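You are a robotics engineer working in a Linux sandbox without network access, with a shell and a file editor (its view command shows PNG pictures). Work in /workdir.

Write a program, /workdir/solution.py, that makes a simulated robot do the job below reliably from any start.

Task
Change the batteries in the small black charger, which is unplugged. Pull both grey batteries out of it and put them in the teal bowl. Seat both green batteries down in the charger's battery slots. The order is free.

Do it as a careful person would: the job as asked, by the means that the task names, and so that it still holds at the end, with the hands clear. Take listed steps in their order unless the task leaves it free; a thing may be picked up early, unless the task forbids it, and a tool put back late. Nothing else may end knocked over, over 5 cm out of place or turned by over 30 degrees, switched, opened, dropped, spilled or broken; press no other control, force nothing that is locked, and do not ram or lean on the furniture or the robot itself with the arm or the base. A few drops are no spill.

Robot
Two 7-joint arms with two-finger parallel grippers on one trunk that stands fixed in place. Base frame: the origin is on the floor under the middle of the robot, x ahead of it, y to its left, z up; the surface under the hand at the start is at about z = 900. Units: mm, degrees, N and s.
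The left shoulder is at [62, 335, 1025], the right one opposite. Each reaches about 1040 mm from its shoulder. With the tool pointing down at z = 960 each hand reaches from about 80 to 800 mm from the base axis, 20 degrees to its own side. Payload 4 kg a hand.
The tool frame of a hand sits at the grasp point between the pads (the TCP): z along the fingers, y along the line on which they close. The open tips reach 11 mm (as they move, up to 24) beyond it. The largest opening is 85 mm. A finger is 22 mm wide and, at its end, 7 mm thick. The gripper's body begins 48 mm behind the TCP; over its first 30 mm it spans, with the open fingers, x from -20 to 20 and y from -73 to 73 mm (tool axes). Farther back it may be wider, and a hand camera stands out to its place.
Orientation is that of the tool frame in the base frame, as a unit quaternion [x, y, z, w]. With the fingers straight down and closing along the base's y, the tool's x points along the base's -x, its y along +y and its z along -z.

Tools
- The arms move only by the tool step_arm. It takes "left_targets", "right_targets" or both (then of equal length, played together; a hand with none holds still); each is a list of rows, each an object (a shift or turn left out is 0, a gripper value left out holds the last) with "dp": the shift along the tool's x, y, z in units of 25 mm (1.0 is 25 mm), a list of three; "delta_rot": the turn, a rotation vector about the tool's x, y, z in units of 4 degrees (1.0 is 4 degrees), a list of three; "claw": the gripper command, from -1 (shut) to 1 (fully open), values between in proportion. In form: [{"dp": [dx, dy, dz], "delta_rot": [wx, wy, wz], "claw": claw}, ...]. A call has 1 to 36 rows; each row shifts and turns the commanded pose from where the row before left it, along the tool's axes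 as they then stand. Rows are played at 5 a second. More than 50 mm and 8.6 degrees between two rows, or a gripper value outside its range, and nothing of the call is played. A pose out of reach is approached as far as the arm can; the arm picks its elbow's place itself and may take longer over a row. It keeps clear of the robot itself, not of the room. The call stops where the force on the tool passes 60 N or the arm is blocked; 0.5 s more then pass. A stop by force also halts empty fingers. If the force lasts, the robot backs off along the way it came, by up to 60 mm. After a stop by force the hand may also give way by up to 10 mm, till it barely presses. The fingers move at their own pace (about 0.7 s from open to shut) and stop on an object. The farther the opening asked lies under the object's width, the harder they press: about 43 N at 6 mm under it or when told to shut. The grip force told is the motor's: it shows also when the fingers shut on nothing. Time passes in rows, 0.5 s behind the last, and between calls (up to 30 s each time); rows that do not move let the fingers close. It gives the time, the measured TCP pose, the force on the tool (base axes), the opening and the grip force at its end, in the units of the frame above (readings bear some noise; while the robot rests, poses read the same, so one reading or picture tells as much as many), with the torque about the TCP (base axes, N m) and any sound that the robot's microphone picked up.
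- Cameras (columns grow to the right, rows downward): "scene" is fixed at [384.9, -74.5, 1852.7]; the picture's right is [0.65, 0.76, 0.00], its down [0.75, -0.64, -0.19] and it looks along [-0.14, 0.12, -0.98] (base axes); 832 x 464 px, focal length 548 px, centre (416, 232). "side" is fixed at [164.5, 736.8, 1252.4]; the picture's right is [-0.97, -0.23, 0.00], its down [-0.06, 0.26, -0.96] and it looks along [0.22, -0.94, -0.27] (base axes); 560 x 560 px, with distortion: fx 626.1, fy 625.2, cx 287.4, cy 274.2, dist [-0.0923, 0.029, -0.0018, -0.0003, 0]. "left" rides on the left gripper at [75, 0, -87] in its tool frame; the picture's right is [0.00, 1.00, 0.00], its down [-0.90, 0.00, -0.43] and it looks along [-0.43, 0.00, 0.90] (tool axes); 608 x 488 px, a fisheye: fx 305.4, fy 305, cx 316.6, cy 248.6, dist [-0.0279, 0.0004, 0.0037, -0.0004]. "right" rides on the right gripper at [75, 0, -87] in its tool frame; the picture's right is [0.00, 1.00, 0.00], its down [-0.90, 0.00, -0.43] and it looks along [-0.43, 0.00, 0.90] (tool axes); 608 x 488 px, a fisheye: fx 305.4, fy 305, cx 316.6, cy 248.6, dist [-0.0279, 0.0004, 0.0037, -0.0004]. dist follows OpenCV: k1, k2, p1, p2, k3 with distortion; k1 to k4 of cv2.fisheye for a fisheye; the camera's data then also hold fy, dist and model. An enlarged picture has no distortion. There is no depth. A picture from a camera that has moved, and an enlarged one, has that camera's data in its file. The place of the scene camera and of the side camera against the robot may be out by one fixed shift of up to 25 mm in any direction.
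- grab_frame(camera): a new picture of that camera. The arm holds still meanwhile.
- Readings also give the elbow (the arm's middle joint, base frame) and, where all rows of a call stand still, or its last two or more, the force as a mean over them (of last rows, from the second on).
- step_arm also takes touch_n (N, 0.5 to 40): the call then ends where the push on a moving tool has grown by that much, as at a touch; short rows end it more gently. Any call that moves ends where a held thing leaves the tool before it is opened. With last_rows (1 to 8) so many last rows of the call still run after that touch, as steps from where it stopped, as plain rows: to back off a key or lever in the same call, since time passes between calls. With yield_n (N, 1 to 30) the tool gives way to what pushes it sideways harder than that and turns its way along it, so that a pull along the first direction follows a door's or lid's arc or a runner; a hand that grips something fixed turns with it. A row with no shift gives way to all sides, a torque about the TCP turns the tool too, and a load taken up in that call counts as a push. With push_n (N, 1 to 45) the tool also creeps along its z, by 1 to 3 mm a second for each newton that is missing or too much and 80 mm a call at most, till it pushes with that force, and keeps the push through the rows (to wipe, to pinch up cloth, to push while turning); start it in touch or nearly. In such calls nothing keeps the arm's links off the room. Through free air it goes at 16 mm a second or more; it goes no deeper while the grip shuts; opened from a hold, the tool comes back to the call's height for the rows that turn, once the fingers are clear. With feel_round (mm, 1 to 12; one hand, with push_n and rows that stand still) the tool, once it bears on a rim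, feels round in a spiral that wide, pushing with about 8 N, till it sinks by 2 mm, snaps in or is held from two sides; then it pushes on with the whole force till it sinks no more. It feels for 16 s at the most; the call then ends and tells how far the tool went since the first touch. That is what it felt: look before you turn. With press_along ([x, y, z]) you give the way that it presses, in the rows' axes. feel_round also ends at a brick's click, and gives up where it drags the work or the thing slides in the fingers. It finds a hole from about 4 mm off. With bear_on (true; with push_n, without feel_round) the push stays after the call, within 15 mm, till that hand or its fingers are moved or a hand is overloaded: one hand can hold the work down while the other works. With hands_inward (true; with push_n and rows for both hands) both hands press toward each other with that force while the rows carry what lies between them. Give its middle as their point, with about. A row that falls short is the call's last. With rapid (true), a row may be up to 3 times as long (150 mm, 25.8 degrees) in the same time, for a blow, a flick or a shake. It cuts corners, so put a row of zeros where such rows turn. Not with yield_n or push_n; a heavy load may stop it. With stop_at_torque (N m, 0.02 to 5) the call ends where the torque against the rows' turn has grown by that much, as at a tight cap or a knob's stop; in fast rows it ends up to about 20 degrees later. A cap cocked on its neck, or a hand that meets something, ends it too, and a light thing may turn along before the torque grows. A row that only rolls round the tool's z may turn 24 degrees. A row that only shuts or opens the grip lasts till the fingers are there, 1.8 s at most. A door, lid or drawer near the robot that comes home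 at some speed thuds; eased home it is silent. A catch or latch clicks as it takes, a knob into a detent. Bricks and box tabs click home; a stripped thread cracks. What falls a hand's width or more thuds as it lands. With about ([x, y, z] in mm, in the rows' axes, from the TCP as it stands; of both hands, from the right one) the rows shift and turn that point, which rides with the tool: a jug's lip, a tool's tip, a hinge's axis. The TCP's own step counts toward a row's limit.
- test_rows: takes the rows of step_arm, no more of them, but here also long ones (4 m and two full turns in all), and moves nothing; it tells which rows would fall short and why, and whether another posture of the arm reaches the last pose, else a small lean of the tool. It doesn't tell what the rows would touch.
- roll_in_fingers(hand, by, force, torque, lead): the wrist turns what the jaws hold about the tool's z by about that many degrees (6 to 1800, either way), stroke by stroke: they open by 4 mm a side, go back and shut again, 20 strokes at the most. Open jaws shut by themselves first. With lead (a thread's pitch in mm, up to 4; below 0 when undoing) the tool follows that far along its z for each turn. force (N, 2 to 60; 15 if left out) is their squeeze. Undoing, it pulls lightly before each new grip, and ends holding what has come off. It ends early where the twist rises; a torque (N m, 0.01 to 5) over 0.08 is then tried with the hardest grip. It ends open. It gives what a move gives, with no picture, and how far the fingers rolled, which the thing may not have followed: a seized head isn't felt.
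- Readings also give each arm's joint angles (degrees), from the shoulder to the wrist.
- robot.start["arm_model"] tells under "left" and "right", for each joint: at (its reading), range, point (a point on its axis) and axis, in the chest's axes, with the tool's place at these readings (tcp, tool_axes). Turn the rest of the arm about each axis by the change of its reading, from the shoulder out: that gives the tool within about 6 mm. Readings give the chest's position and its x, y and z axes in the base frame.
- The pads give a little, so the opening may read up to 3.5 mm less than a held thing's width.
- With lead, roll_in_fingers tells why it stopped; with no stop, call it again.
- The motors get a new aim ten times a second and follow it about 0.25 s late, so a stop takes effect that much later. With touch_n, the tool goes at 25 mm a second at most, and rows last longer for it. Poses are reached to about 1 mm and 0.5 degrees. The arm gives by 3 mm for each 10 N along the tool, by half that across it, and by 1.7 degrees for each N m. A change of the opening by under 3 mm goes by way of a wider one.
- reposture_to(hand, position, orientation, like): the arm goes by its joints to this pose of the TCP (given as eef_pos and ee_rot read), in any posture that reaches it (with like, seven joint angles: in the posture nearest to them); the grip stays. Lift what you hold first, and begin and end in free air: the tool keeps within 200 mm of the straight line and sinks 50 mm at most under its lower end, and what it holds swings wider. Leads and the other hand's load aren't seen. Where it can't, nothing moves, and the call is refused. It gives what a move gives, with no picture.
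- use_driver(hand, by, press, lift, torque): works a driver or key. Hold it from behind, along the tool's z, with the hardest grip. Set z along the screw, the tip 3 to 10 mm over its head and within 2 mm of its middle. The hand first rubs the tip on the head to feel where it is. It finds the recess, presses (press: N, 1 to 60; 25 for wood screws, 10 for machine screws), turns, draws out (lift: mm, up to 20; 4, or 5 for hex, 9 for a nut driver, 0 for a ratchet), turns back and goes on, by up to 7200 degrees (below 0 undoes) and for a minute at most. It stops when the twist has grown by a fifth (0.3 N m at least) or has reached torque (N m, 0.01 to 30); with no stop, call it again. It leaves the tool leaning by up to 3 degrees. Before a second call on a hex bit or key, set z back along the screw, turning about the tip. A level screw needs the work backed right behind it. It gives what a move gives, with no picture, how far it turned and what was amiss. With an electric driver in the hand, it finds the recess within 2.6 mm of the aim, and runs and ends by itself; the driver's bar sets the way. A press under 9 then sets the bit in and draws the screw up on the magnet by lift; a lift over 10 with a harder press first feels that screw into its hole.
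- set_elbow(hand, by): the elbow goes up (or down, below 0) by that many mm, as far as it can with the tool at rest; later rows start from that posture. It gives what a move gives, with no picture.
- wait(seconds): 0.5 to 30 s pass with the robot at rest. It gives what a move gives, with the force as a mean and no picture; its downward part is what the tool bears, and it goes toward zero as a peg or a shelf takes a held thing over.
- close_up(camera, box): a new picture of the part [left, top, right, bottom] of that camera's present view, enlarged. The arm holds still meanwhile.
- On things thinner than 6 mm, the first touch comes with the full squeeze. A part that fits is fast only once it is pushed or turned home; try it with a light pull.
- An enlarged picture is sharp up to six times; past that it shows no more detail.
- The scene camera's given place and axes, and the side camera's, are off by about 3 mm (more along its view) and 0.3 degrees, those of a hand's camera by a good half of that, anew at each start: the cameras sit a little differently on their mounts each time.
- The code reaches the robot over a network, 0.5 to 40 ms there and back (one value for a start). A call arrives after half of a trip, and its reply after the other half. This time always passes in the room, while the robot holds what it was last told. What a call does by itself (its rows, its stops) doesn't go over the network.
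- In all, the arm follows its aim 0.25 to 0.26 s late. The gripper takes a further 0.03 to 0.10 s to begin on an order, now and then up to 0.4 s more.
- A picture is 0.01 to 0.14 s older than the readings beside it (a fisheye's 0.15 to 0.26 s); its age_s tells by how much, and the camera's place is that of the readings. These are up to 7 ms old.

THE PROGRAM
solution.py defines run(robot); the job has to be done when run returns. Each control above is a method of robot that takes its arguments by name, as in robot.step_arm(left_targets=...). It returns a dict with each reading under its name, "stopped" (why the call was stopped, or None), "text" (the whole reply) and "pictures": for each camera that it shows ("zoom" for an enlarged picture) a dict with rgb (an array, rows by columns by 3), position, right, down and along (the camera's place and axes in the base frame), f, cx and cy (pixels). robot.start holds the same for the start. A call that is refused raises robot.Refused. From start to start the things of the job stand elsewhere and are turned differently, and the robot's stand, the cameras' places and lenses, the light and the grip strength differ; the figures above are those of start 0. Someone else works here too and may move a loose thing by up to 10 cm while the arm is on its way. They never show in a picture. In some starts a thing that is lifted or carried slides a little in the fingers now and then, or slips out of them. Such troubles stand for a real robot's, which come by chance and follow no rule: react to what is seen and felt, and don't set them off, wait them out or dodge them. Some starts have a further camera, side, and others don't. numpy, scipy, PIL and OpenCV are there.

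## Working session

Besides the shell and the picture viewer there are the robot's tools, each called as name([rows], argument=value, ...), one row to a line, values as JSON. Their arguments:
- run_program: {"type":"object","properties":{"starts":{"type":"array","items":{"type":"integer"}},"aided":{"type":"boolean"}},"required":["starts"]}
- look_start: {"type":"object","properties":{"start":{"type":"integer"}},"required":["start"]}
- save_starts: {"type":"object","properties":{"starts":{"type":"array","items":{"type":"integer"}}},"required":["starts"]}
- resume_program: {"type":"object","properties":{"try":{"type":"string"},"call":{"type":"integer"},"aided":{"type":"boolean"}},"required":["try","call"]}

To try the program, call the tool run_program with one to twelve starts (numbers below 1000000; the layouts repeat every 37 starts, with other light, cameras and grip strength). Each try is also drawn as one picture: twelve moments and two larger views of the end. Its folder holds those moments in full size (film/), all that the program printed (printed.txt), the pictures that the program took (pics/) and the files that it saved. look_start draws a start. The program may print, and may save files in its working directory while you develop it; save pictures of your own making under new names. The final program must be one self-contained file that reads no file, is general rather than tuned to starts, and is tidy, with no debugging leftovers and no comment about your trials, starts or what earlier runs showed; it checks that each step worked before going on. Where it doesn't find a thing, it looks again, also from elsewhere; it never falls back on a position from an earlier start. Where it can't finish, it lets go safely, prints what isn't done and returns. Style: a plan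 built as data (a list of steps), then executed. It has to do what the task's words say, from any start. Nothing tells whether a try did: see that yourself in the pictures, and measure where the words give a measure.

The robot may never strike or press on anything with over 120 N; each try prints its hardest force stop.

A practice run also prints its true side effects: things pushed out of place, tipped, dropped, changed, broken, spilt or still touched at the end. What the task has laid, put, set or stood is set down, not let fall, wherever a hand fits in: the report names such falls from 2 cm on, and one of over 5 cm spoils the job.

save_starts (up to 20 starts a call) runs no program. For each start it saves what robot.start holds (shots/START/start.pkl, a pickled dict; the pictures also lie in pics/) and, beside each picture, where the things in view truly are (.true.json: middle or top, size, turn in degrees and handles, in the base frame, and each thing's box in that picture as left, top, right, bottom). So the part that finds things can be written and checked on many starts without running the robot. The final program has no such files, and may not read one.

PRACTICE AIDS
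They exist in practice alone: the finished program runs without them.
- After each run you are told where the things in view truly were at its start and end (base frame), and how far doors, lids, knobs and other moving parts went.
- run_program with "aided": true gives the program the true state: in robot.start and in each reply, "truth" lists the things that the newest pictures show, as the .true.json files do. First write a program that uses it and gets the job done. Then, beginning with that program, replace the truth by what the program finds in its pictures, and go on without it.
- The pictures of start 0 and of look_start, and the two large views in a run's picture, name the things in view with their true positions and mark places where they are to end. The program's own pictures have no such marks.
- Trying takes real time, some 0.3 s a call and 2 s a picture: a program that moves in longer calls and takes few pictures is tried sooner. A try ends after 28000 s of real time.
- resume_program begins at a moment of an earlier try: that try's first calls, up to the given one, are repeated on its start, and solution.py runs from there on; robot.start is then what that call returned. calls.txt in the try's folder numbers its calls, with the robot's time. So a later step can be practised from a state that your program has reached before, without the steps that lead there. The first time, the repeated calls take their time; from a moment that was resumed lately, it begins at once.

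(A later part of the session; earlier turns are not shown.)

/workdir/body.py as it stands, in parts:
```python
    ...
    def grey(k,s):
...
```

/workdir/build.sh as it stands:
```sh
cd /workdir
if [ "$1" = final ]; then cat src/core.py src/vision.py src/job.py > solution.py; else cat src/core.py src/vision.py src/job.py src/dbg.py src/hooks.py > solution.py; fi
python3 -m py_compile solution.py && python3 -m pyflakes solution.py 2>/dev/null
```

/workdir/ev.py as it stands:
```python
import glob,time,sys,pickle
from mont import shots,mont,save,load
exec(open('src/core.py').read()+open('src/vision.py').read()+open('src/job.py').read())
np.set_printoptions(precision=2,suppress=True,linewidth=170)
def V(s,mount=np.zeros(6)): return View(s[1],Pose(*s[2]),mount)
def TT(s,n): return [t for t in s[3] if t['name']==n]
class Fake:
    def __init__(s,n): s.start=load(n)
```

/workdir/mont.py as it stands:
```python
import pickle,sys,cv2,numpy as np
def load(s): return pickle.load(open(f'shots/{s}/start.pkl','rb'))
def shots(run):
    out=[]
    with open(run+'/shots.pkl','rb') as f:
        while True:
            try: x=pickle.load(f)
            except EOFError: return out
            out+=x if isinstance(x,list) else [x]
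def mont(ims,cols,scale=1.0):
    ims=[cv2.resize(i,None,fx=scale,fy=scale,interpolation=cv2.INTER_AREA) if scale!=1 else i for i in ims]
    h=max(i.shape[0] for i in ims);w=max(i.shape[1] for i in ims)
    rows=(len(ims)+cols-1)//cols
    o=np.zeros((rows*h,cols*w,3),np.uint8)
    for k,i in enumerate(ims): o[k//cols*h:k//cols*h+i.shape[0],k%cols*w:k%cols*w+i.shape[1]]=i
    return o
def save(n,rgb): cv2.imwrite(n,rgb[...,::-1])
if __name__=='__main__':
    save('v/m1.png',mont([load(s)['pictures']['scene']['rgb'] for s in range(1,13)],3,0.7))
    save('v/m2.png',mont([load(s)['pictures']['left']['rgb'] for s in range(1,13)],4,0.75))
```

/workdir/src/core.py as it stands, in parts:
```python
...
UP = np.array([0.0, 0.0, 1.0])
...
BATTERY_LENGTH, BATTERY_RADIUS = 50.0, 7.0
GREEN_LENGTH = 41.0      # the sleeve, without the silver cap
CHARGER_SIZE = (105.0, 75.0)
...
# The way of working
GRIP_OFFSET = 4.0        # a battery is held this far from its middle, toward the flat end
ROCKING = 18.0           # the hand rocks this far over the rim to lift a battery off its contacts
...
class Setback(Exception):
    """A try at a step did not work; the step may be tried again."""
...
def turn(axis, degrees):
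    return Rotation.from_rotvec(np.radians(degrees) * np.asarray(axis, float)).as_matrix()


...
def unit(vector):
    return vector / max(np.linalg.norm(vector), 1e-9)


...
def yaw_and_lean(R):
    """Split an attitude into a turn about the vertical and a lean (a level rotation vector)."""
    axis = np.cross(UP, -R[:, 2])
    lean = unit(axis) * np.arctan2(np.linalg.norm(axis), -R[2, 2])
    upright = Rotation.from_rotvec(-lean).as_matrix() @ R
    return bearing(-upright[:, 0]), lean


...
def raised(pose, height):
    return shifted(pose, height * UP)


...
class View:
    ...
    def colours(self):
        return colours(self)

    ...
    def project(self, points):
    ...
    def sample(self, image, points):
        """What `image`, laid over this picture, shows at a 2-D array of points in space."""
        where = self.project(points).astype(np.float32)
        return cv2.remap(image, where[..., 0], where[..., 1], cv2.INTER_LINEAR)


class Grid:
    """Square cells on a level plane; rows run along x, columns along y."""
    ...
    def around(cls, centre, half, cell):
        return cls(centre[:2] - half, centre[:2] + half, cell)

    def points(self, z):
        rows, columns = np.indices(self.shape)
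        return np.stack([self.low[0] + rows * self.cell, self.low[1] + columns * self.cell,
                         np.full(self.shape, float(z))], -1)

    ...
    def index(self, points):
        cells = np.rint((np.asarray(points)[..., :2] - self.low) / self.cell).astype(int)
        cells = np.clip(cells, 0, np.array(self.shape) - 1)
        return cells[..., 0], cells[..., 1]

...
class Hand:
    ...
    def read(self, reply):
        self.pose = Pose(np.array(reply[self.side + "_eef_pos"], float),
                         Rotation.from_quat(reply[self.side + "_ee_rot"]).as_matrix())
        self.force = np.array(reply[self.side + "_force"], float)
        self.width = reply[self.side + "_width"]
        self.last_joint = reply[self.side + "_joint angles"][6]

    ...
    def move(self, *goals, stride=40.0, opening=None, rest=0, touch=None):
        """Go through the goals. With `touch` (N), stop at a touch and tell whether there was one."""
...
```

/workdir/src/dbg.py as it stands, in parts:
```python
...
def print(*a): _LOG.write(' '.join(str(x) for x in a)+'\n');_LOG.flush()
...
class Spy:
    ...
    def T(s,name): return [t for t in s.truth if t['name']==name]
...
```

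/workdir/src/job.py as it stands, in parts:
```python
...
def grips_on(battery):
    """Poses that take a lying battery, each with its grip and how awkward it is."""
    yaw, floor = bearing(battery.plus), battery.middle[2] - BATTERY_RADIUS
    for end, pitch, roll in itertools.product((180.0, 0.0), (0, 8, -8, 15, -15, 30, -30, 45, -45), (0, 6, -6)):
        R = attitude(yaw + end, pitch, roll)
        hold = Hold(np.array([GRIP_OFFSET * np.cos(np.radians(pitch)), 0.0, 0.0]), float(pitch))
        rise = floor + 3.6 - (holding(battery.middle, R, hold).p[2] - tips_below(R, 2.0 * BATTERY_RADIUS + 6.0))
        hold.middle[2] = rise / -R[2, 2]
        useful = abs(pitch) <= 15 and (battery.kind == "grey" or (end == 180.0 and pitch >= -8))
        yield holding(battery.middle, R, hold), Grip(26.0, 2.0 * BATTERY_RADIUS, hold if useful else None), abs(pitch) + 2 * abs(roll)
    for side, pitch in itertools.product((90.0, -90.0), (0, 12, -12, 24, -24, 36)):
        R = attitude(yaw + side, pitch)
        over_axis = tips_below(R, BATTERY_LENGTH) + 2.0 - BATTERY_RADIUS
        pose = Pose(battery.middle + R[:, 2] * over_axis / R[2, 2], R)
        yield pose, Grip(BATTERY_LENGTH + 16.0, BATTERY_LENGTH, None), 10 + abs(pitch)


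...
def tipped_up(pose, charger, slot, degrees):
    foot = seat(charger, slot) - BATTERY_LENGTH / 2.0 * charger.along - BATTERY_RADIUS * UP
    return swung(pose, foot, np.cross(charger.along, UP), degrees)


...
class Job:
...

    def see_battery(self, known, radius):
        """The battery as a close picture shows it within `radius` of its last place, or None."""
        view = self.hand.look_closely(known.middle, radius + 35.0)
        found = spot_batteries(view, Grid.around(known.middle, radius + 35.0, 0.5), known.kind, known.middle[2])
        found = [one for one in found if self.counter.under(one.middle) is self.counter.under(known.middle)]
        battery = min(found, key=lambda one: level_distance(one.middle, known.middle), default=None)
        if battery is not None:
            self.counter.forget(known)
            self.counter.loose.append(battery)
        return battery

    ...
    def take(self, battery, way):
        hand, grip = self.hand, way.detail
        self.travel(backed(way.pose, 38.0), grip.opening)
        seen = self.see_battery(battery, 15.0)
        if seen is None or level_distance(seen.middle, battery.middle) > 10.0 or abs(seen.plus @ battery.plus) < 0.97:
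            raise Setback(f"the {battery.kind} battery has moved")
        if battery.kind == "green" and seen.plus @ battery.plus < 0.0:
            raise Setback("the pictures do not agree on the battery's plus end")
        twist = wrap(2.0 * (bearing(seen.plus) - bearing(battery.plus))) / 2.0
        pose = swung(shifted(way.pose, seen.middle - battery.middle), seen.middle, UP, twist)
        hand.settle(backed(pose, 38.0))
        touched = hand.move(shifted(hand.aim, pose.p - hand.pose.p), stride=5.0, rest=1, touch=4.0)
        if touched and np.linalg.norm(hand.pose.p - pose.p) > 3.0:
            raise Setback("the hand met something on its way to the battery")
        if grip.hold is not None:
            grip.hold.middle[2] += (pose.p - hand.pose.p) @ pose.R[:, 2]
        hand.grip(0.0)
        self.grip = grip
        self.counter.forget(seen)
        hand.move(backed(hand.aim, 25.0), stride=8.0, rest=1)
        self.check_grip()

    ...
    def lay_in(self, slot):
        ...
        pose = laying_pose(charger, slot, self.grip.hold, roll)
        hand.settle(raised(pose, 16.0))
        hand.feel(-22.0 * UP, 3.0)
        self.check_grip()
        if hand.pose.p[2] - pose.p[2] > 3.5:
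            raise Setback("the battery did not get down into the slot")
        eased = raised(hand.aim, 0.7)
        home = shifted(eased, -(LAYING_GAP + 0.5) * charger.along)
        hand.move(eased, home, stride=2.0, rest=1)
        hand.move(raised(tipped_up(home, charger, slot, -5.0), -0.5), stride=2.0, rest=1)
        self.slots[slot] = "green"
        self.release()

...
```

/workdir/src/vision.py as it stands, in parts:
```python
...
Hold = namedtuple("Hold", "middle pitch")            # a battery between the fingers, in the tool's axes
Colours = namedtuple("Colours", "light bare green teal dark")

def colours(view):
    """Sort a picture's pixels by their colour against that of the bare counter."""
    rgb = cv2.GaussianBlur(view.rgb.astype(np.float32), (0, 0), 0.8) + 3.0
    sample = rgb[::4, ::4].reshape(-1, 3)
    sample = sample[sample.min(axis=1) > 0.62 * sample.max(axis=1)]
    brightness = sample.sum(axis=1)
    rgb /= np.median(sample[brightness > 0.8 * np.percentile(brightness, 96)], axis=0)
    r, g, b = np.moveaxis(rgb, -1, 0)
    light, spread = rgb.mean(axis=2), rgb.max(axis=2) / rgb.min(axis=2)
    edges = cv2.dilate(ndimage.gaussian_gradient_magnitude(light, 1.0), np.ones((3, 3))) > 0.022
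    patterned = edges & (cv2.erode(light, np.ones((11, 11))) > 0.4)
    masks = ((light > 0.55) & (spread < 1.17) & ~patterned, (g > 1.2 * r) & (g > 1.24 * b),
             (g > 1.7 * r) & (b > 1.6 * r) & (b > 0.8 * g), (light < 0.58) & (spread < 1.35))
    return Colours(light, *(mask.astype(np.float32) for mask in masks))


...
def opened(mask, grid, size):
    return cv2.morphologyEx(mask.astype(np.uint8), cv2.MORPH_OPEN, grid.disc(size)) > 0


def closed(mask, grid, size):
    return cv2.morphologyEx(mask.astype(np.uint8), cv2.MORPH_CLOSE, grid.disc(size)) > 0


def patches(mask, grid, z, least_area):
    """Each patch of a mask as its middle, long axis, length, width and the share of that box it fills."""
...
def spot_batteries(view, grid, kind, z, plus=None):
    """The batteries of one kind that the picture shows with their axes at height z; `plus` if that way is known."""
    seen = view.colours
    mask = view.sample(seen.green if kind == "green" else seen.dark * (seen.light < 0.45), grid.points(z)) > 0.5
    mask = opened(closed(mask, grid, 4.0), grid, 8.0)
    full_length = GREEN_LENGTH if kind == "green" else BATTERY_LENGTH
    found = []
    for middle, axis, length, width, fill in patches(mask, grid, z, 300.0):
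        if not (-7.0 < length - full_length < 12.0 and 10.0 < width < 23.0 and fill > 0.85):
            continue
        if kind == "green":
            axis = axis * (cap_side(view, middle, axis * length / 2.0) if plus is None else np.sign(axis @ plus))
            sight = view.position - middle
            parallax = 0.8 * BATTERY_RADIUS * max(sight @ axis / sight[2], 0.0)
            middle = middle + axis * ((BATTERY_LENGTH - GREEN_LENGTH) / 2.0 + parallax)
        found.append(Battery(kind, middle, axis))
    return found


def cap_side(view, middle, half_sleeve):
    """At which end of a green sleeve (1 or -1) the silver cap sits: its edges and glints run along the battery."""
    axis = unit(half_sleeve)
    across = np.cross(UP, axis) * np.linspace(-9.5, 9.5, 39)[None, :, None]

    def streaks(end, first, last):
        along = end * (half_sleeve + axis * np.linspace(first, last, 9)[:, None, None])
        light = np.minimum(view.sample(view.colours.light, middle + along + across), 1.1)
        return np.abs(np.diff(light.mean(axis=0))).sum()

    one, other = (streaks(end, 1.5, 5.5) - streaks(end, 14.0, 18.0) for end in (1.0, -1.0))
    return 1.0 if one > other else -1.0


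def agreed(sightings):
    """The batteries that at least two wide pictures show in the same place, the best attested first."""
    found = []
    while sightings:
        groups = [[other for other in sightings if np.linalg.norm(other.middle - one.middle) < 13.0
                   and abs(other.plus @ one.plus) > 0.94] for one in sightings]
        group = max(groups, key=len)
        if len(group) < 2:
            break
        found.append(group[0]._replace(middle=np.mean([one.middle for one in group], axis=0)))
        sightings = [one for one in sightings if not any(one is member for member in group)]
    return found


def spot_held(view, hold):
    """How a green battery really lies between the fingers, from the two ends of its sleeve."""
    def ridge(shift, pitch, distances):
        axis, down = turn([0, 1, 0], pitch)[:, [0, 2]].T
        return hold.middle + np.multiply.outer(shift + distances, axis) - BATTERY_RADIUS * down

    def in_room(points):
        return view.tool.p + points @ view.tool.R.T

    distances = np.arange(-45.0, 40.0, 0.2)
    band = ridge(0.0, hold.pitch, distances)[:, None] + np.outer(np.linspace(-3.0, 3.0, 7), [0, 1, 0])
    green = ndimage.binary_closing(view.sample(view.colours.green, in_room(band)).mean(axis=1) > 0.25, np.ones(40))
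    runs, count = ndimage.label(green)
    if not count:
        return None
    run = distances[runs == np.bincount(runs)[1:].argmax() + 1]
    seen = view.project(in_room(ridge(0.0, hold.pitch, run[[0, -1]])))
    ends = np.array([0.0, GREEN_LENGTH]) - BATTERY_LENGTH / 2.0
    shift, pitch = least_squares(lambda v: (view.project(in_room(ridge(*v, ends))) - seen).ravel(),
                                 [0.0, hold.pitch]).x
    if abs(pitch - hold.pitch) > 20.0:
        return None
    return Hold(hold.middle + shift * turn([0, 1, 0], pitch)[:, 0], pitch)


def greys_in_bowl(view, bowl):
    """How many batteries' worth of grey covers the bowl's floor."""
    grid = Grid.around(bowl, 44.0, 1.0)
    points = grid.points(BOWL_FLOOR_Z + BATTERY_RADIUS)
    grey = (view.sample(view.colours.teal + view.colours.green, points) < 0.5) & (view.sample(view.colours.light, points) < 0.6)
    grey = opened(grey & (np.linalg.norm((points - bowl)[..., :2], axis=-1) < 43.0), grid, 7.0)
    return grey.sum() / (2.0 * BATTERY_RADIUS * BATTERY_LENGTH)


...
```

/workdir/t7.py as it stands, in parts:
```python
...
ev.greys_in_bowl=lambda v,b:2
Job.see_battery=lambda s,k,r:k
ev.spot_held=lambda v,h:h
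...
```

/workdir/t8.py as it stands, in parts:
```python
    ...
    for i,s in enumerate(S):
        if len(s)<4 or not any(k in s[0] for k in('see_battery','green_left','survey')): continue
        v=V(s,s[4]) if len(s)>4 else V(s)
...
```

View /workdir/v/a.png

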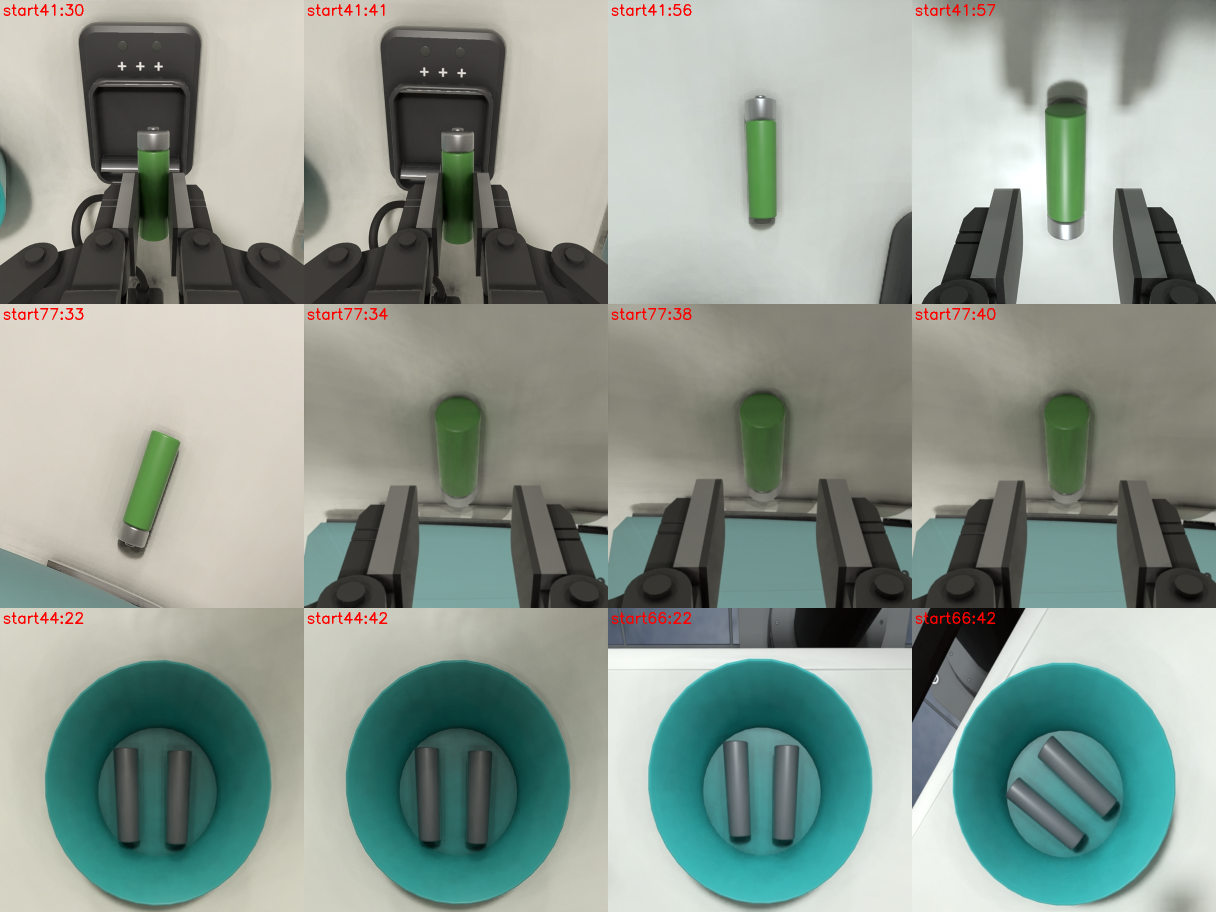

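```bash
cd /workdir && cat > t11.py <<'E'
from ev import *
S=shots('runs/019_start41');s=S[30];v=V(s,s[4])
hold=Hold(np.array([3.9,0,21.]),15.)
t=[t for t in TT(s,'rechargeable battery') if t['centre'][2]>950][0];print(v.tool.R.T@(np.array(t['centre'])-v.tool.p),np.degrees(yaw_and_lean(v.tool.R)[1]))
axis,down=turn([0,1,0],15)[:,[0,2]].T
d=np.arange(-45,40,3.);pts=v.tool.p+(hold.middle+np.outer(d,axis)-7*down)@v.tool.R.T
print(axis,down)
for x,c,g in zip(d,v.sample(v.rgb,pts[None])[0],v.sample(v.colours.green,pts[None])[0]): print(x,c,g,end=' | ')
ims=[]
for r,i in(('019_start44',22),('019_start66',22),('019_start41',22),('019_start77',22),('017_start61',27),('015_start61',19)):
    S=shots('runs/'+r);
    if 'count' not in S[i][0] and 'bowl_r' not in S[i][0]: i=[k for k,s in enumerate(S) if 'count_greys' in s[0]][0]
    s=S[i];v=V(s);b=np.array(TT(s,'teal baby bowl')[0]['centre'],float);G=Grid.around(b,44,.4);c=v.sample(v.rgb,G.points(911)).astype(float)
    w=np.median(v.rgb[:40].reshape(-1,3),0) if r!='019_start66' else np.median(v.rgb[-30:].reshape(-1,3),0);c/=w
    ims.append(np.clip(np.dstack([(c[...,1]/c[...,0]-.8)*200]*3),0,255).astype(np.uint8))
save('v/a.png',mont(ims,6,1))
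E
python3 t11.py; grep -h "choose_grip" runs/019_start41/log.txt
```

```text
[ 2.96 -0.34 25.41] [-0.23  0.11  0.  ]
[ 0.97  0.   -0.26] [0.26 0.   0.97]
-45.0 [124 121 109] 0.0 | -42.0 [125 123 109] 0.0 | -39.0 [130 126 113] 0.0 | -36.0 [131 127 114] 0.0 | -33.0 [132 128 117] 0.0 | -30.0 [62 94 48] 1.0 | -27.0 [54 86 42] 1.0 | -24.0 [52 84 40] 1.0 | -21.0 [50 79 37] 1.0 | -18.0 [46 74 34] 1.0 | -15.0 [41 67 30] 1.0 | -12.0 [36 57 26] 1.0 | -9.0 [29 48 21] 1.0 | -6.0 [27 46 20] 1.0 | -3.0 [26 45 18] 1.0 | 0.0 [26 45 17] 1.0 | 3.0 [29 51 19] 1.0 | 6.0 [32 57 22] 1.0 | 9.0 [39 64 30] 1.0 | 12.0 [46 75 36] 1.0 | 15.0 [60 95 47] 1.0 | 18.0 [ 74 113  59] 1.0 | 21.0 [ 86 129  69] 1.0 | 24.0 [ 99 145  82] 1.0 | 27.0 [40 65 31] 1.0 | 30.0 [131 128 124] 0.0 | 33.0 [191 189 184] 0.0 | 36.0 [99 97 93] 0.0 | 39.0 [58 57 55] 0.0 | > choose_grip Way(8.1,left,[508.1 128.3 930.2],y179,(26.00,14.00,([3.86, 0.0, 25.23],15.00)))
> choose_grip Way(4.5,left,[428.3 202.9 928.6],y-180,(26.00,14.00,([3.86, 0.0, 23.4],15.00)))
> choose_grip Way(0.0,right,[401.3  40.5 927.5],y0,(26.00,14.00,([4.0, 0.0, 20.47],0.00)))
> choose_grip Way(0.0,right,[464.4 -78.8 927.5],y-178,(26.00,14.00,([4.0, 0.0, 20.47],0.00)))
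> choose_grip Way(0.0,right,[463.1 -79.1 927.5],y2,(26.00,14.00,([4.0, 0.0, 20.47],0.00)))/workdir/t11.py:15: RuntimeWarning: divide by zero encountered in divide
  ims.append(np.clip(np.dstack([(c[...,1]/c[...,0]-.8)*200]*3),0,255).astype(np.uint8))
```

View /workdir/v/a.png

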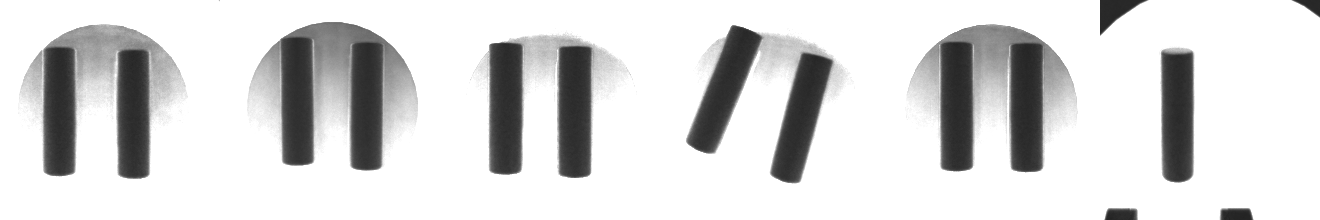

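```bash
cd /workdir && python3 - <<'E'
s=open('src/vision.py').read()
s=s.replace('Colours = namedtuple("Colours", "light bare green teal dark")','Colours = namedtuple("Colours", "light bare green teal dark neutral")')
s=s.replace("(light < 0.58) & (spread < 1.35))","(light < 0.58) & (spread < 1.35), spread < 1.25)")
s=s.replace('''        if not (-7.0 < length - full_length < 12.0 and 10.0 < width < 23.0 and fill > 0.85):
            continue
        if kind == "green":
            axis = axis * (cap_side(view, middle, axis * length / 2.0) if plus is None else np.sign(axis @ plus))
            sight = view.position - middle
            parallax = 0.8 * BATTERY_RADIUS * max(sight @ axis / sight[2], 0.0)
''','''        sight = (view.position - middle) / (view.position[2] - z)
        end_face = 2.0 * BATTERY_RADIUS * abs(sight @ axis)
        if not (-7.0 < length - full_length < 7.0 + end_face and 10.0 < width < 23.0 and fill > 0.85):
            continue
        if kind == "green":
            axis = axis * (cap_side(view, middle, axis * length / 2.0) if plus is None else np.sign(axis @ plus))
            parallax = 0.8 * BATTERY_RADIUS * max(sight @ axis, 0.0)
''')
s=s.replace("axis, down = turn([0, 1, 0], pitch)[:, [0, 2]].T","axis, down = turn([0, 1, 0], -pitch)[:, [0, 2]].T").replace("shift * turn([0, 1, 0], pitch)[:, 0]","shift * turn([0, 1, 0], -pitch)[:, 0]")
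s=s.replace('''    grey = (view.sample(view.colours.teal + view.colours.green, points) < 0.5) & (view.sample(view.colours.light, points) < 0.6)
''','''    grey = view.sample(view.colours.neutral, points) > 0.5
''')
open('src/vision.py','w').write(s)
s=open('src/job.py').read()
s=s.replace("rise = floor + 3.6 -","rise = floor + 3.6 - 0.1 * abs(pitch) -")
s=s.replace("""        hand.move(raised(tipped_up(home, charger, slot, -5.0), -0.5), stride=2.0, rest=1)
""","")
s=s.replace("""        hand.move(eased, home, stride=2.0, rest=1)""","""        hand.move(eased, home, raised(home, -0.7), stride=2.0, rest=1)""")
open('src/job.py','w').write(s)
s=open('src/core.py').read()
s=s.replace("GRIP_OFFSET = 4.0 ","GRIP_OFFSET = 8.0 ")
open('src/core.py','w').write(s)
E
cat > t12.py <<'E'
import ev
from ev import *
import os
def crops(first):
    out=[]
    for r in sorted(glob.glob('runs/0*')):
        if int(r[5:8])<first: continue
        cache=r+'/caps.pkl'
        if os.path.exists(cache): out+=pickle.load(open(cache,'rb'));continue
        try: S=shots(r)
        except Exception: continue
        o=[]
        for i,s in enumerate(S):
            if len(s)<4 or not any(k in s[0] for k in('see_battery','green_left')): continue
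            v=V(s,s[4]) if len(s)>4 else V(s)
            for t in TT(s,'rechargeable battery'):
                c=np.array(t['centre'],float)
                if abs(c[2]-907)>2: continue
                px=v.project(c)
                if not(60<px[0]<548 and 60<px[1]<548): continue
                G=Grid.around(c,45,.5);m=opened(closed(v.sample(v.colours.green,G.points(907))>.5,G,4),G,8)
                P=list(patches(m,G,907,300))
                if len(P)!=1: print('miss',r,i);continue
                mid,ax,L,W,fill=P[0]
                if ax[0]<0: ax=-ax
                sl=(v.position-mid)@ax/(v.position[2]-907)
                ends=[]
                for e in(1,-1):
                    pts=mid+e*ax*(L/2+np.arange(-4,20,.25))[:,None,None]+np.cross(UP,ax)*np.arange(-12,12.1,.25)[None,:,None]
                    ends.append((v.sample(v.colours.light,pts),v.sample(v.rgb,pts)))
                o.append((r[5:],i,sl,L,W,fill,ends,mid-c))
        pickle.dump(o,open(cache,'wb'));out+=o
    return out
C=crops(15)
if __name__=='__main__':
    print(len(C));print([(round(c[2],2),round(c[3],1)) for c in sorted(C,key=lambda c:c[2])][::3])
    ims=[np.vstack([c[6][0][1][::-1],c[6][1][1]]) for c in sorted(C,key=lambda c:c[2])]
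    save('v/a.png',mont(ims,18,.75))
E
python3 t12.py
```

```text
73
[(np.float64(-1.52), np.float64(54.5)), (np.float64(-1.49), np.float64(54.5)), (np.float64(-0.53), np.float64(45.2)), (np.float64(-0.08), np.float64(40.9)), (np.float64(-0.05), np.float64(41.9)), (np.float64(-0.04), np.float64(40.7)), (np.float64(-0.03), np.float64(40.9)), (np.float64(-0.02), np.float64(42.1)), (np.float64(-0.02), np.float64(40.7)), (np.float64(-0.01), np.float64(41.1)), (np.float64(0.0), np.float64(40.1)), (np.float64(0.02), np.float64(40.6)), (np.float64(0.04), np.float64(41.3)), (np.float64(0.09), np.float64(40.6)), (np.float64(0.09), np.float64(41.2)), (np.float64(0.38), np.float64(41.1)), (np.float64(0.45), np.float64(42.0)), (np.float64(0.53), np.float64(40.6)), (np.float64(0.54), np.float64(40.5)), (np.float64(0.55), np.float64(45.6)), (np.float64(0.55), np.float64(41.1)), (np.float64(0.55), np.float64(40.6)), (np.float64(0.56), np.float64(40.2)), (np.float64(0.56), np.float64(41.2)), (np.float64(0.64), np.float64(41.6))]
```

View /workdir/v/a.png

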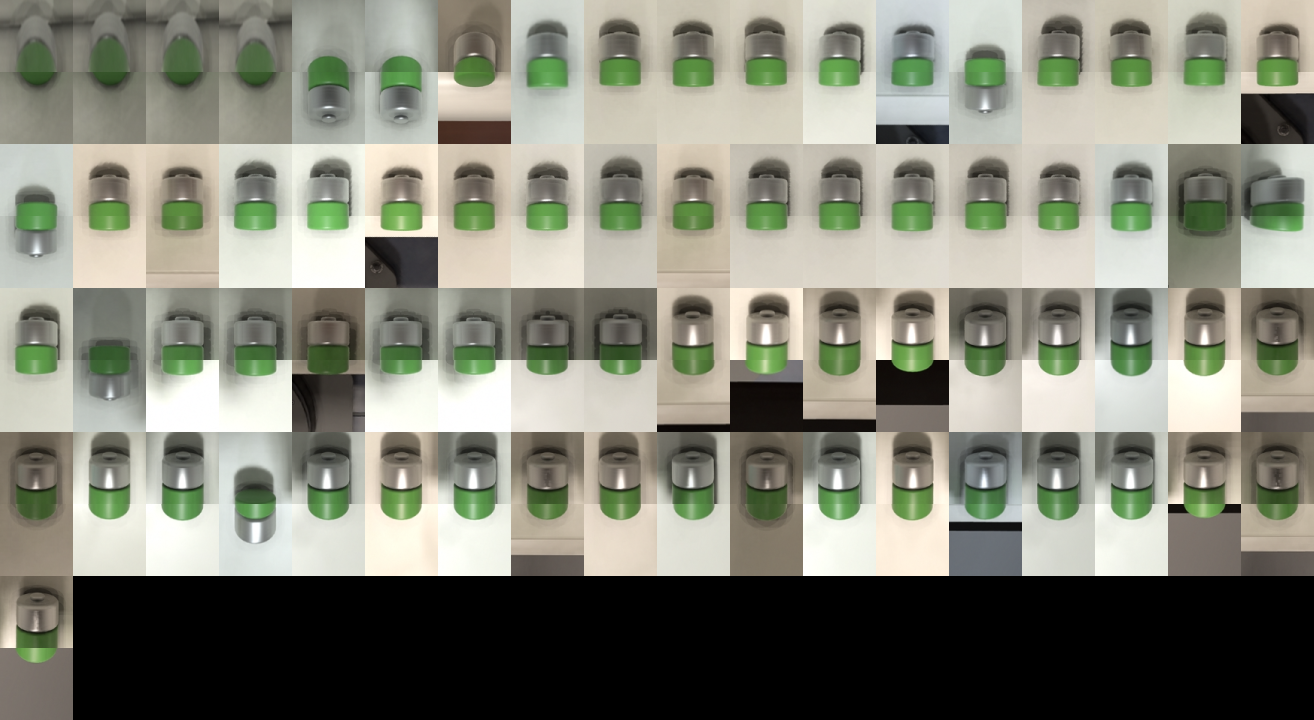

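```bash
cd /workdir && cat > t13.py <<'E'
from t12 import *
ac=np.arange(-12,12.1,.25);al=np.arange(-4,20,.25)
def prof(l,a,b): return l[(al>=a)&(al<=b)].mean(0)
def f_old(l):
    g=lambda a,b:np.abs(np.diff(np.minimum(prof(l,a,b),1.1)[abs(ac)<=9.5][::2])).sum();return g(1.5,5.5)-g(14,18)
def f_glint(l):
    p=prof(l,1.5,5.);p=p[abs(ac)<=7.0]
    # highest peak above the lower ground on both of its sides
    return np.max(np.minimum(p-np.minimum.accumulate(p),p-np.minimum.accumulate(p[::-1])[::-1]))/p.mean()
flip={4,5,13,18,37,57}
Cs=sorted(C,key=lambda c:c[2])
for f in(f_old,f_glint):
    A=np.array([[f(c[6][0][0]),f(c[6][1][0])][::-1 if k in flip else 1] for k,c in enumerate(Cs)])
    print(f.__name__,'cap',np.sort(A[:,0])[:8],'flat',np.sort(A[:,1])[-8:],'margin',np.sort(A[:,0]-A[:,1])[:8],A[sorted(flip)].T,A[:4].T)
E
python3 t13.py
```

```text
f_old cap [0.31 0.31 0.38 0.39 0.52 0.58 0.6  0.61] flat [0.23 0.27 0.28 0.32 0.34 0.91 0.96 1.02] margin [-0.03  0.04  0.09  0.13  0.15  0.21  0.39  0.43] [[ 0.86  0.86  0.88  1.    0.6   1.76]
 [ 0.22 -0.04  0.91  0.96  0.14  1.02]] [[0.31 0.39 0.31 0.38]
 [0.18 0.18 0.22 0.23]]
f_glint cap [0.03 0.05 0.05 0.06 0.06 0.08 0.09 0.09] flat [0.01 0.01 0.01 0.02 0.02 0.02 0.06 0.09] margin [-0.06  0.04  0.05  0.05  0.06  0.07  0.08  0.09] [[0.05 0.03 0.25 0.28 0.17 0.59]
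 [0.01 0.09 0.   0.   0.   0.  ]] [[0.06 0.09 0.06 0.08]
 [0.01 0.01 0.   0.01]]
```

```bash
cd /workdir && cat >> t13.py <<'E'
def mk(a,b,w):
    def f(l):
        p=prof(l,a,b);p=p[abs(ac)<=w]
        return np.max(np.minimum(p-np.minimum.accumulate(p),p-np.minimum.accumulate(p[::-1])[::-1]))/p.mean()
    return f
over=np.array([abs(c[2])<.2 for c in Cs])
for a,b,w in((1.5,5,7),(1.5,5,8.5),(2,6,8.5),(2.5,6,9),(1,4,8.5),(2,6,10)):
    f=mk(a,b,w);A=np.array([[f(c[6][0][0]),f(c[6][1][0])][::-1 if k in flip else 1] for k,c in enumerate(Cs)])
    print((a,b,w),'overhead cap',np.sort(A[over,0])[:4],'flat',np.sort(A[over,1])[-3:],'oblique cap',np.sort(A[~over,0])[:4],'flat',np.sort(A[~over,1])[-3:])
E
python3 t13.py | tail -6
```

```text
(1.5, 5, 7) overhead cap [0.05 0.09 0.11 0.11] flat [0.01 0.01 0.02] oblique cap [0.03 0.05 0.06 0.06] flat [0.02 0.06 0.09]
(1.5, 5, 8.5) overhead cap [0.04 0.08 0.1  0.1 ] flat [0.01 0.05 0.45] oblique cap [0.02 0.04 0.06 0.08] flat [0.06 0.1  0.11]
(2, 6, 8.5) overhead cap [0.   0.03 0.03 0.04] flat [0.02 0.09 0.29] oblique cap [0.03 0.06 0.07 0.07] flat [0.06 0.11 0.12]
(2.5, 6, 9) overhead cap [0.   0.02 0.02 0.02] flat [0.03 0.14 0.25] oblique cap [0.04 0.07 0.08 0.11] flat [0.06 0.14 0.16]
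(1, 4, 8.5) overhead cap [0.14 0.15 0.17 0.17] flat [0.01 0.02 0.61] oblique cap [0.01 0.06 0.07 0.07] flat [0.07 0.08 0.1 ]
(2, 6, 10) overhead cap [0.   0.03 0.03 0.03] flat [0.02 0.1  0.3 ] oblique cap [0.03 0.06 0.06 0.07] flat [0.07 0.18 0.28]
```

```bash
cd /workdir && python3 - <<'E'
s=open('src/vision.py').read()
a=s.index("def cap_side(");b=s.index("def agreed(")
s=s[:a]+'''def cap_side(view, middle, half_sleeve):
    """At which end of a green sleeve (1 or -1) the silver cap sits: it has a glint, which a shadow has not."""
    axis = unit(half_sleeve)
    across = np.cross(UP, axis) * np.linspace(-7.0, 7.0, 57)[None, :, None]

    def glint(end):
        along = end * (half_sleeve + axis * np.linspace(1.0, 4.0, 13)[:, None, None])
        light = view.sample(view.colours.light, middle + along + across).mean(axis=0)
        flanks = np.maximum(np.minimum.accumulate(light), np.minimum.accumulate(light[::-1])[::-1])
        return (light - flanks).max() / (light.mean() + 0.2)

    return max((1.0, -1.0), key=glint)


'''+s[b:]
open('src/vision.py','w').write(s)
s=open('src/job.py').read()
s=s.replace('''    def see_battery(self, known, radius):''','''    def see_battery(self, known, radius, plus=None):''')
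s=s.replace("known.kind, known.middle[2])","known.kind, known.middle[2], plus)")
s=s.replace("seen = self.see_battery(battery, 15.0)","seen = self.see_battery(battery, 15.0, battery.plus)")
s=s.replace('''        if battery.kind == "green" and seen.plus @ battery.plus < 0.0:
            raise Setback("the pictures do not agree on the battery's plus end")
''','')
open('src/job.py','w').write(s)
E
sed -i 's/lambda s,k,r:k/lambda s,k,r,p=None:k/' t7.py
cat >> t13.py <<'E'
def f(l):
    p=prof(l,1,4);p=p[abs(ac)<=7];return np.max(np.minimum(p-np.minimum.accumulate(p),p-np.minimum.accumulate(p[::-1])[::-1]))/(p.mean()+.2)
A=np.array([[f(c[6][0][0]),f(c[6][1][0])][::-1 if k in flip else 1] for k,c in enumerate(Cs)]);print('final',np.sort(A[over,0])[:4],np.sort(A[over,1])[-3:],np.sort(A[:,0]-A[:,1])[:4])
E
python3 t13.py | tail -1
cat > t14.py <<'E'
from ev import *
for r in sys.argv[1:]:
  for i,s in enumerate(shots(r)):
    v=V(s,s[4])
    if s[0].startswith('fill_slot_lay_in'):
        t=[t for t in TT(s,'rechargeable battery') if np.linalg.norm(np.array(t['centre'])-v.tool.p)<30]
        if not t: continue
        m=v.tool.R.T@(np.array(t[0]['centre'])-v.tool.p);pitch=15. if m[2]>23 and 'start41' in r else 0.
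        h=spot_held(v,Hold(np.array([4,0,{0:20.5,15:24.}[pitch]]),pitch));print(r[9:],i,'true',m,'seen',h and (h.middle,round(h.pitch,1)))
    if s[0].endswith(('count_greys_left','count_greys_right')): print(r[9:],i,'greys',round(greys_in_bowl(v,np.array(TT(s,'teal baby bowl')[0]['centre'],float)),2))
E
python3 t14.py runs/019*; sh build.sh;python3 t7.py runs/015_start61 2>&1 | tail -1
```

```text
final [0.1  0.11 0.11 0.12] [0.01 0.01 0.01] [-0.05  0.01  0.04  0.05]
start41 22 greys 1.55
start41 30 true [ 2.96 -0.34 25.41] seen (array([ 5.03,  0.  , 24.19]), np.float64(10.6))
start41 41 true [ 2.82 -0.23 23.62] seen (array([ 3.95,  0.  , 23.99]), np.float64(13.1))
start41 52 true [ 4.28 -0.21 20.79] seen (array([ 6.12,  0.  , 20.44]), np.float64(-1.7))
start41 53 true [ 3.99  0.17 21.28] seen (array([ 6.12,  0.  , 20.44]), np.float64(-1.7))
start41 54 true [ 4.4  -0.33 21.67] seen (array([ 6.44,  0.  , 20.41]), np.float64(-2.1))
start41 60 true [ 3.84 -0.5  19.72] seen (array([ 4.3,  0. , 20.5]), np.float64(0.3))
start41 61 true [ 3.49  0.01 19.1 ] seen (array([ 3.99,  0.  , 20.5 ]), np.float64(-0.7))
start41 65 greys 1.55
start44 22 greys 1.5
start44 32 true [ 5.22 -0.3  19.  ] seen (array([ 5.5 ,  0.  , 20.49]), np.float64(-0.4))
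start44 33 true [ 5.13  0.1  18.82] seen (array([ 5.5 ,  0.  , 20.49]), np.float64(-0.4))
start44 37 true [ 4.41 -0.07 21.67] seen (array([ 6.86,  0.  , 20.39]), np.float64(-2.2))
start44 38 true [ 4.37 -0.54 21.91] seen (array([ 7.18,  0.  , 20.36]), np.float64(-2.6))
start44 42 greys 1.5
start66 22 greys 1.51
start66 27 true [ 4.41 -0.25 21.39] seen (array([ 6.13,  0.  , 20.43]), np.float64(-1.8))
start66 28 true [ 4.45 -0.45 21.36] seen (array([ 6.13,  0.  , 20.43]), np.float64(-1.8))
start66 37 true [ 3.15  0.37 20.6 ] seen (array([ 4.6 ,  0.  , 20.49]), np.float64(-0.7))
start66 38 true [ 3.1  -0.55 20.82] seen (array([ 5.1 ,  0.  , 20.47]), np.float64(-1.7))
start66 42 greys 1.51
start77 22 greys 1.53
start77 30 true [ 2.6  -0.5  20.73] seen (array([ 5.31,  0.  , 20.44]), np.float64(-2.4))
start77 31 true [ 2.77  0.19 20.7 ] seen (array([ 4.8 ,  0.  , 20.47]), np.float64(-2.1))
start77 43 true [ 3.92 -0.15 19.82] seen (array([ 5.41,  0.  , 20.48]), np.float64(-0.7))
start77 44 true [ 3.6  -0.   19.99] seen (array([ 5.1 ,  0.  , 20.48]), np.float64(-1.1))
start77 48 greys 1.56
90
```

```bash
cd /workdir && python3 - <<'E'
s=open('src/vision.py').read()
a=s.index("def spot_held(");b=s.index("def greys_in_bowl(")
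s=s[:a]+'''def spot_held(view, hold):
    """How a green battery really lies between the fingers, from the two ends of its sleeve."""
    def changed(shift, depth, pitch):
        return Hold(hold.middle + [shift, 0.0, depth], hold.pitch + pitch)

    def ridge(lie, distances):
        axis, down = turn([0, 1, 0], -lie.pitch)[:, [0, 2]].T
        return view.tool.p + (lie.middle + np.outer(distances, axis) - BATTERY_RADIUS * down) @ view.tool.R.T

    distances = np.arange(-45.0, 40.0, 0.2)
    band = ridge(hold, distances)[:, None] + np.outer(np.linspace(-3.0, 3.0, 7), view.tool.R[:, 1])
    green = ndimage.binary_closing(view.sample(view.colours.green, band).mean(axis=1) > 0.4, np.ones(40))
    runs, count = ndimage.label(green)
    if not count:
        return None
    seen = view.project(ridge(hold, distances[runs == np.bincount(runs)[1:].argmax() + 1][[0, -1]]))
    ends = np.array([0.0, GREEN_LENGTH]) - BATTERY_LENGTH / 2.0

    def misfits(change):
        return np.append(view.project(ridge(changed(*change), ends)) - seen, change / [4.0, 1.5, 2.0])

    change = least_squares(misfits, np.zeros(3)).x
    return changed(*change) if abs(change[2]) < 20.0 else None


'''+s[b:]
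s=s.replace('''    """How many batteries' worth of grey covers the bowl's floor."""''','''    """How many batteries' worth of grey covers the bowl's floor; their flanks mirror the bowl and do not count."""''')
s=s.replace("return grey.sum() / (2.0 * BATTERY_RADIUS * BATTERY_LENGTH)","return grey.sum() / (1.5 * BATTERY_RADIUS * BATTERY_LENGTH)")
open('src/vision.py','w').write(s)
E
python3 t14.py runs/019* | grep true
```

```text
start41 30 true [ 2.96 -0.34 25.41] seen (array([ 3.98,  0.  , 25.56]), np.float64(12.7))
start41 41 true [ 2.82 -0.23 23.62] seen (array([ 3.24,  0.  , 24.77]), np.float64(13.8))
start41 52 true [ 4.28 -0.21 20.79] seen (array([ 5.62,  0.  , 21.22]), np.float64(-1.4))
start41 53 true [ 3.99  0.17 21.28] seen (array([ 5.62,  0.  , 21.22]), np.float64(-1.4))
start41 54 true [ 4.4  -0.33 21.67] seen (array([ 5.8 ,  0.  , 21.24]), np.float64(-1.4))
start41 60 true [ 3.84 -0.5  19.72] seen (array([ 4.22,  0.  , 20.71]), np.float64(-0.5))
start41 61 true [ 3.49  0.01 19.1 ] seen (array([ 3.85,  0.  , 20.68]), np.float64(-0.5))
start44 32 true [ 5.22 -0.3  19.  ] seen (array([ 5.19,  0.  , 20.9 ]), np.float64(-0.7))
start44 33 true [ 5.13  0.1  18.82] seen (array([ 5.19,  0.  , 20.9 ]), np.float64(-0.7))
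start44 37 true [ 4.41 -0.07 21.67] seen (array([ 6.2 ,  0.  , 21.29]), np.float64(-1.4))
start44 38 true [ 4.37 -0.54 21.91] seen (array([ 6.25,  0.  , 21.48]), np.float64(-1.9))
start66 27 true [ 4.41 -0.25 21.39] seen (array([ 5.62,  0.  , 21.13]), np.float64(-1.2))
start66 28 true [ 4.45 -0.45 21.36] seen (array([ 5.46,  0.  , 21.22]), np.float64(-1.5))
start66 37 true [ 3.15  0.37 20.6 ] seen (array([ 4.29,  0.  , 21.  ]), np.float64(-1.2))
start66 38 true [ 3.1  -0.55 20.82] seen (array([ 4.69,  0.  , 21.12]), np.float64(-1.4))
start77 30 true [ 2.6  -0.5  20.73] seen (array([ 4.73,  0.  , 21.22]), np.float64(-1.8))
start77 31 true [ 2.77  0.19 20.7 ] seen (array([ 4.17,  0.  , 21.17]), np.float64(-1.8))
start77 43 true [ 3.92 -0.15 19.82] seen (array([ 5.03,  0.  , 20.97]), np.float64(-1.0))
start77 44 true [ 3.6  -0.   19.99] seen (array([ 4.84,  0.  , 20.96]), np.float64(-1.0))
```

```bash
cd /workdir && python3 - <<'E'
s=open('src/core.py').read()
s=s.replace("GREEN_LENGTH = 41.0      # the sleeve, without the silver cap","SLEEVE = np.array([-24.0, 16.4])  # the ends of a green sleeve, from the battery's middle toward its silver cap")
open('src/core.py','w').write(s)
s=open('src/vision.py').read()
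s=s.replace('full_length = GREEN_LENGTH if','full_length = np.ptp(SLEEVE) if')
s=s.replace("middle + axis * ((BATTERY_LENGTH - GREEN_LENGTH) / 2.0 + parallax)","middle + axis * (parallax - SLEEVE.mean())")
s=s.replace("    ends = np.array([0.0, GREEN_LENGTH]) - BATTERY_LENGTH / 2.0\n","").replace("ridge(changed(*change), ends)","ridge(changed(*change), SLEEVE)")
open('src/vision.py','w').write(s)
E
grep -n GREEN_LENGTH src/*; python3 t14.py runs/019* | awk 'NR%3==0'; sh build.sh;python3 t7.py runs/015_start61 2>&1 | tail -1
```

```text
start41 41 true [ 2.82 -0.23 23.62] seen (array([ 2.93,  0.  , 24.05]), np.float64(14.8))
start41 54 true [ 4.4  -0.33 21.67] seen (array([ 5.37,  0.  , 20.92]), np.float64(-0.7))
start41 65 greys 2.07
start44 33 true [ 5.13  0.1  18.82] seen (array([ 4.75,  0.  , 20.56]), np.float64(0.0))
start44 42 greys 2.0
start66 28 true [ 4.45 -0.45 21.36] seen (array([ 5.01,  0.  , 20.9 ]), np.float64(-0.7))
start66 42 greys 2.02
start77 31 true [ 2.77  0.19 20.7 ] seen (array([ 3.71,  0.  , 20.87]), np.float64(-1.1))
start77 48 greys 2.08
90
```

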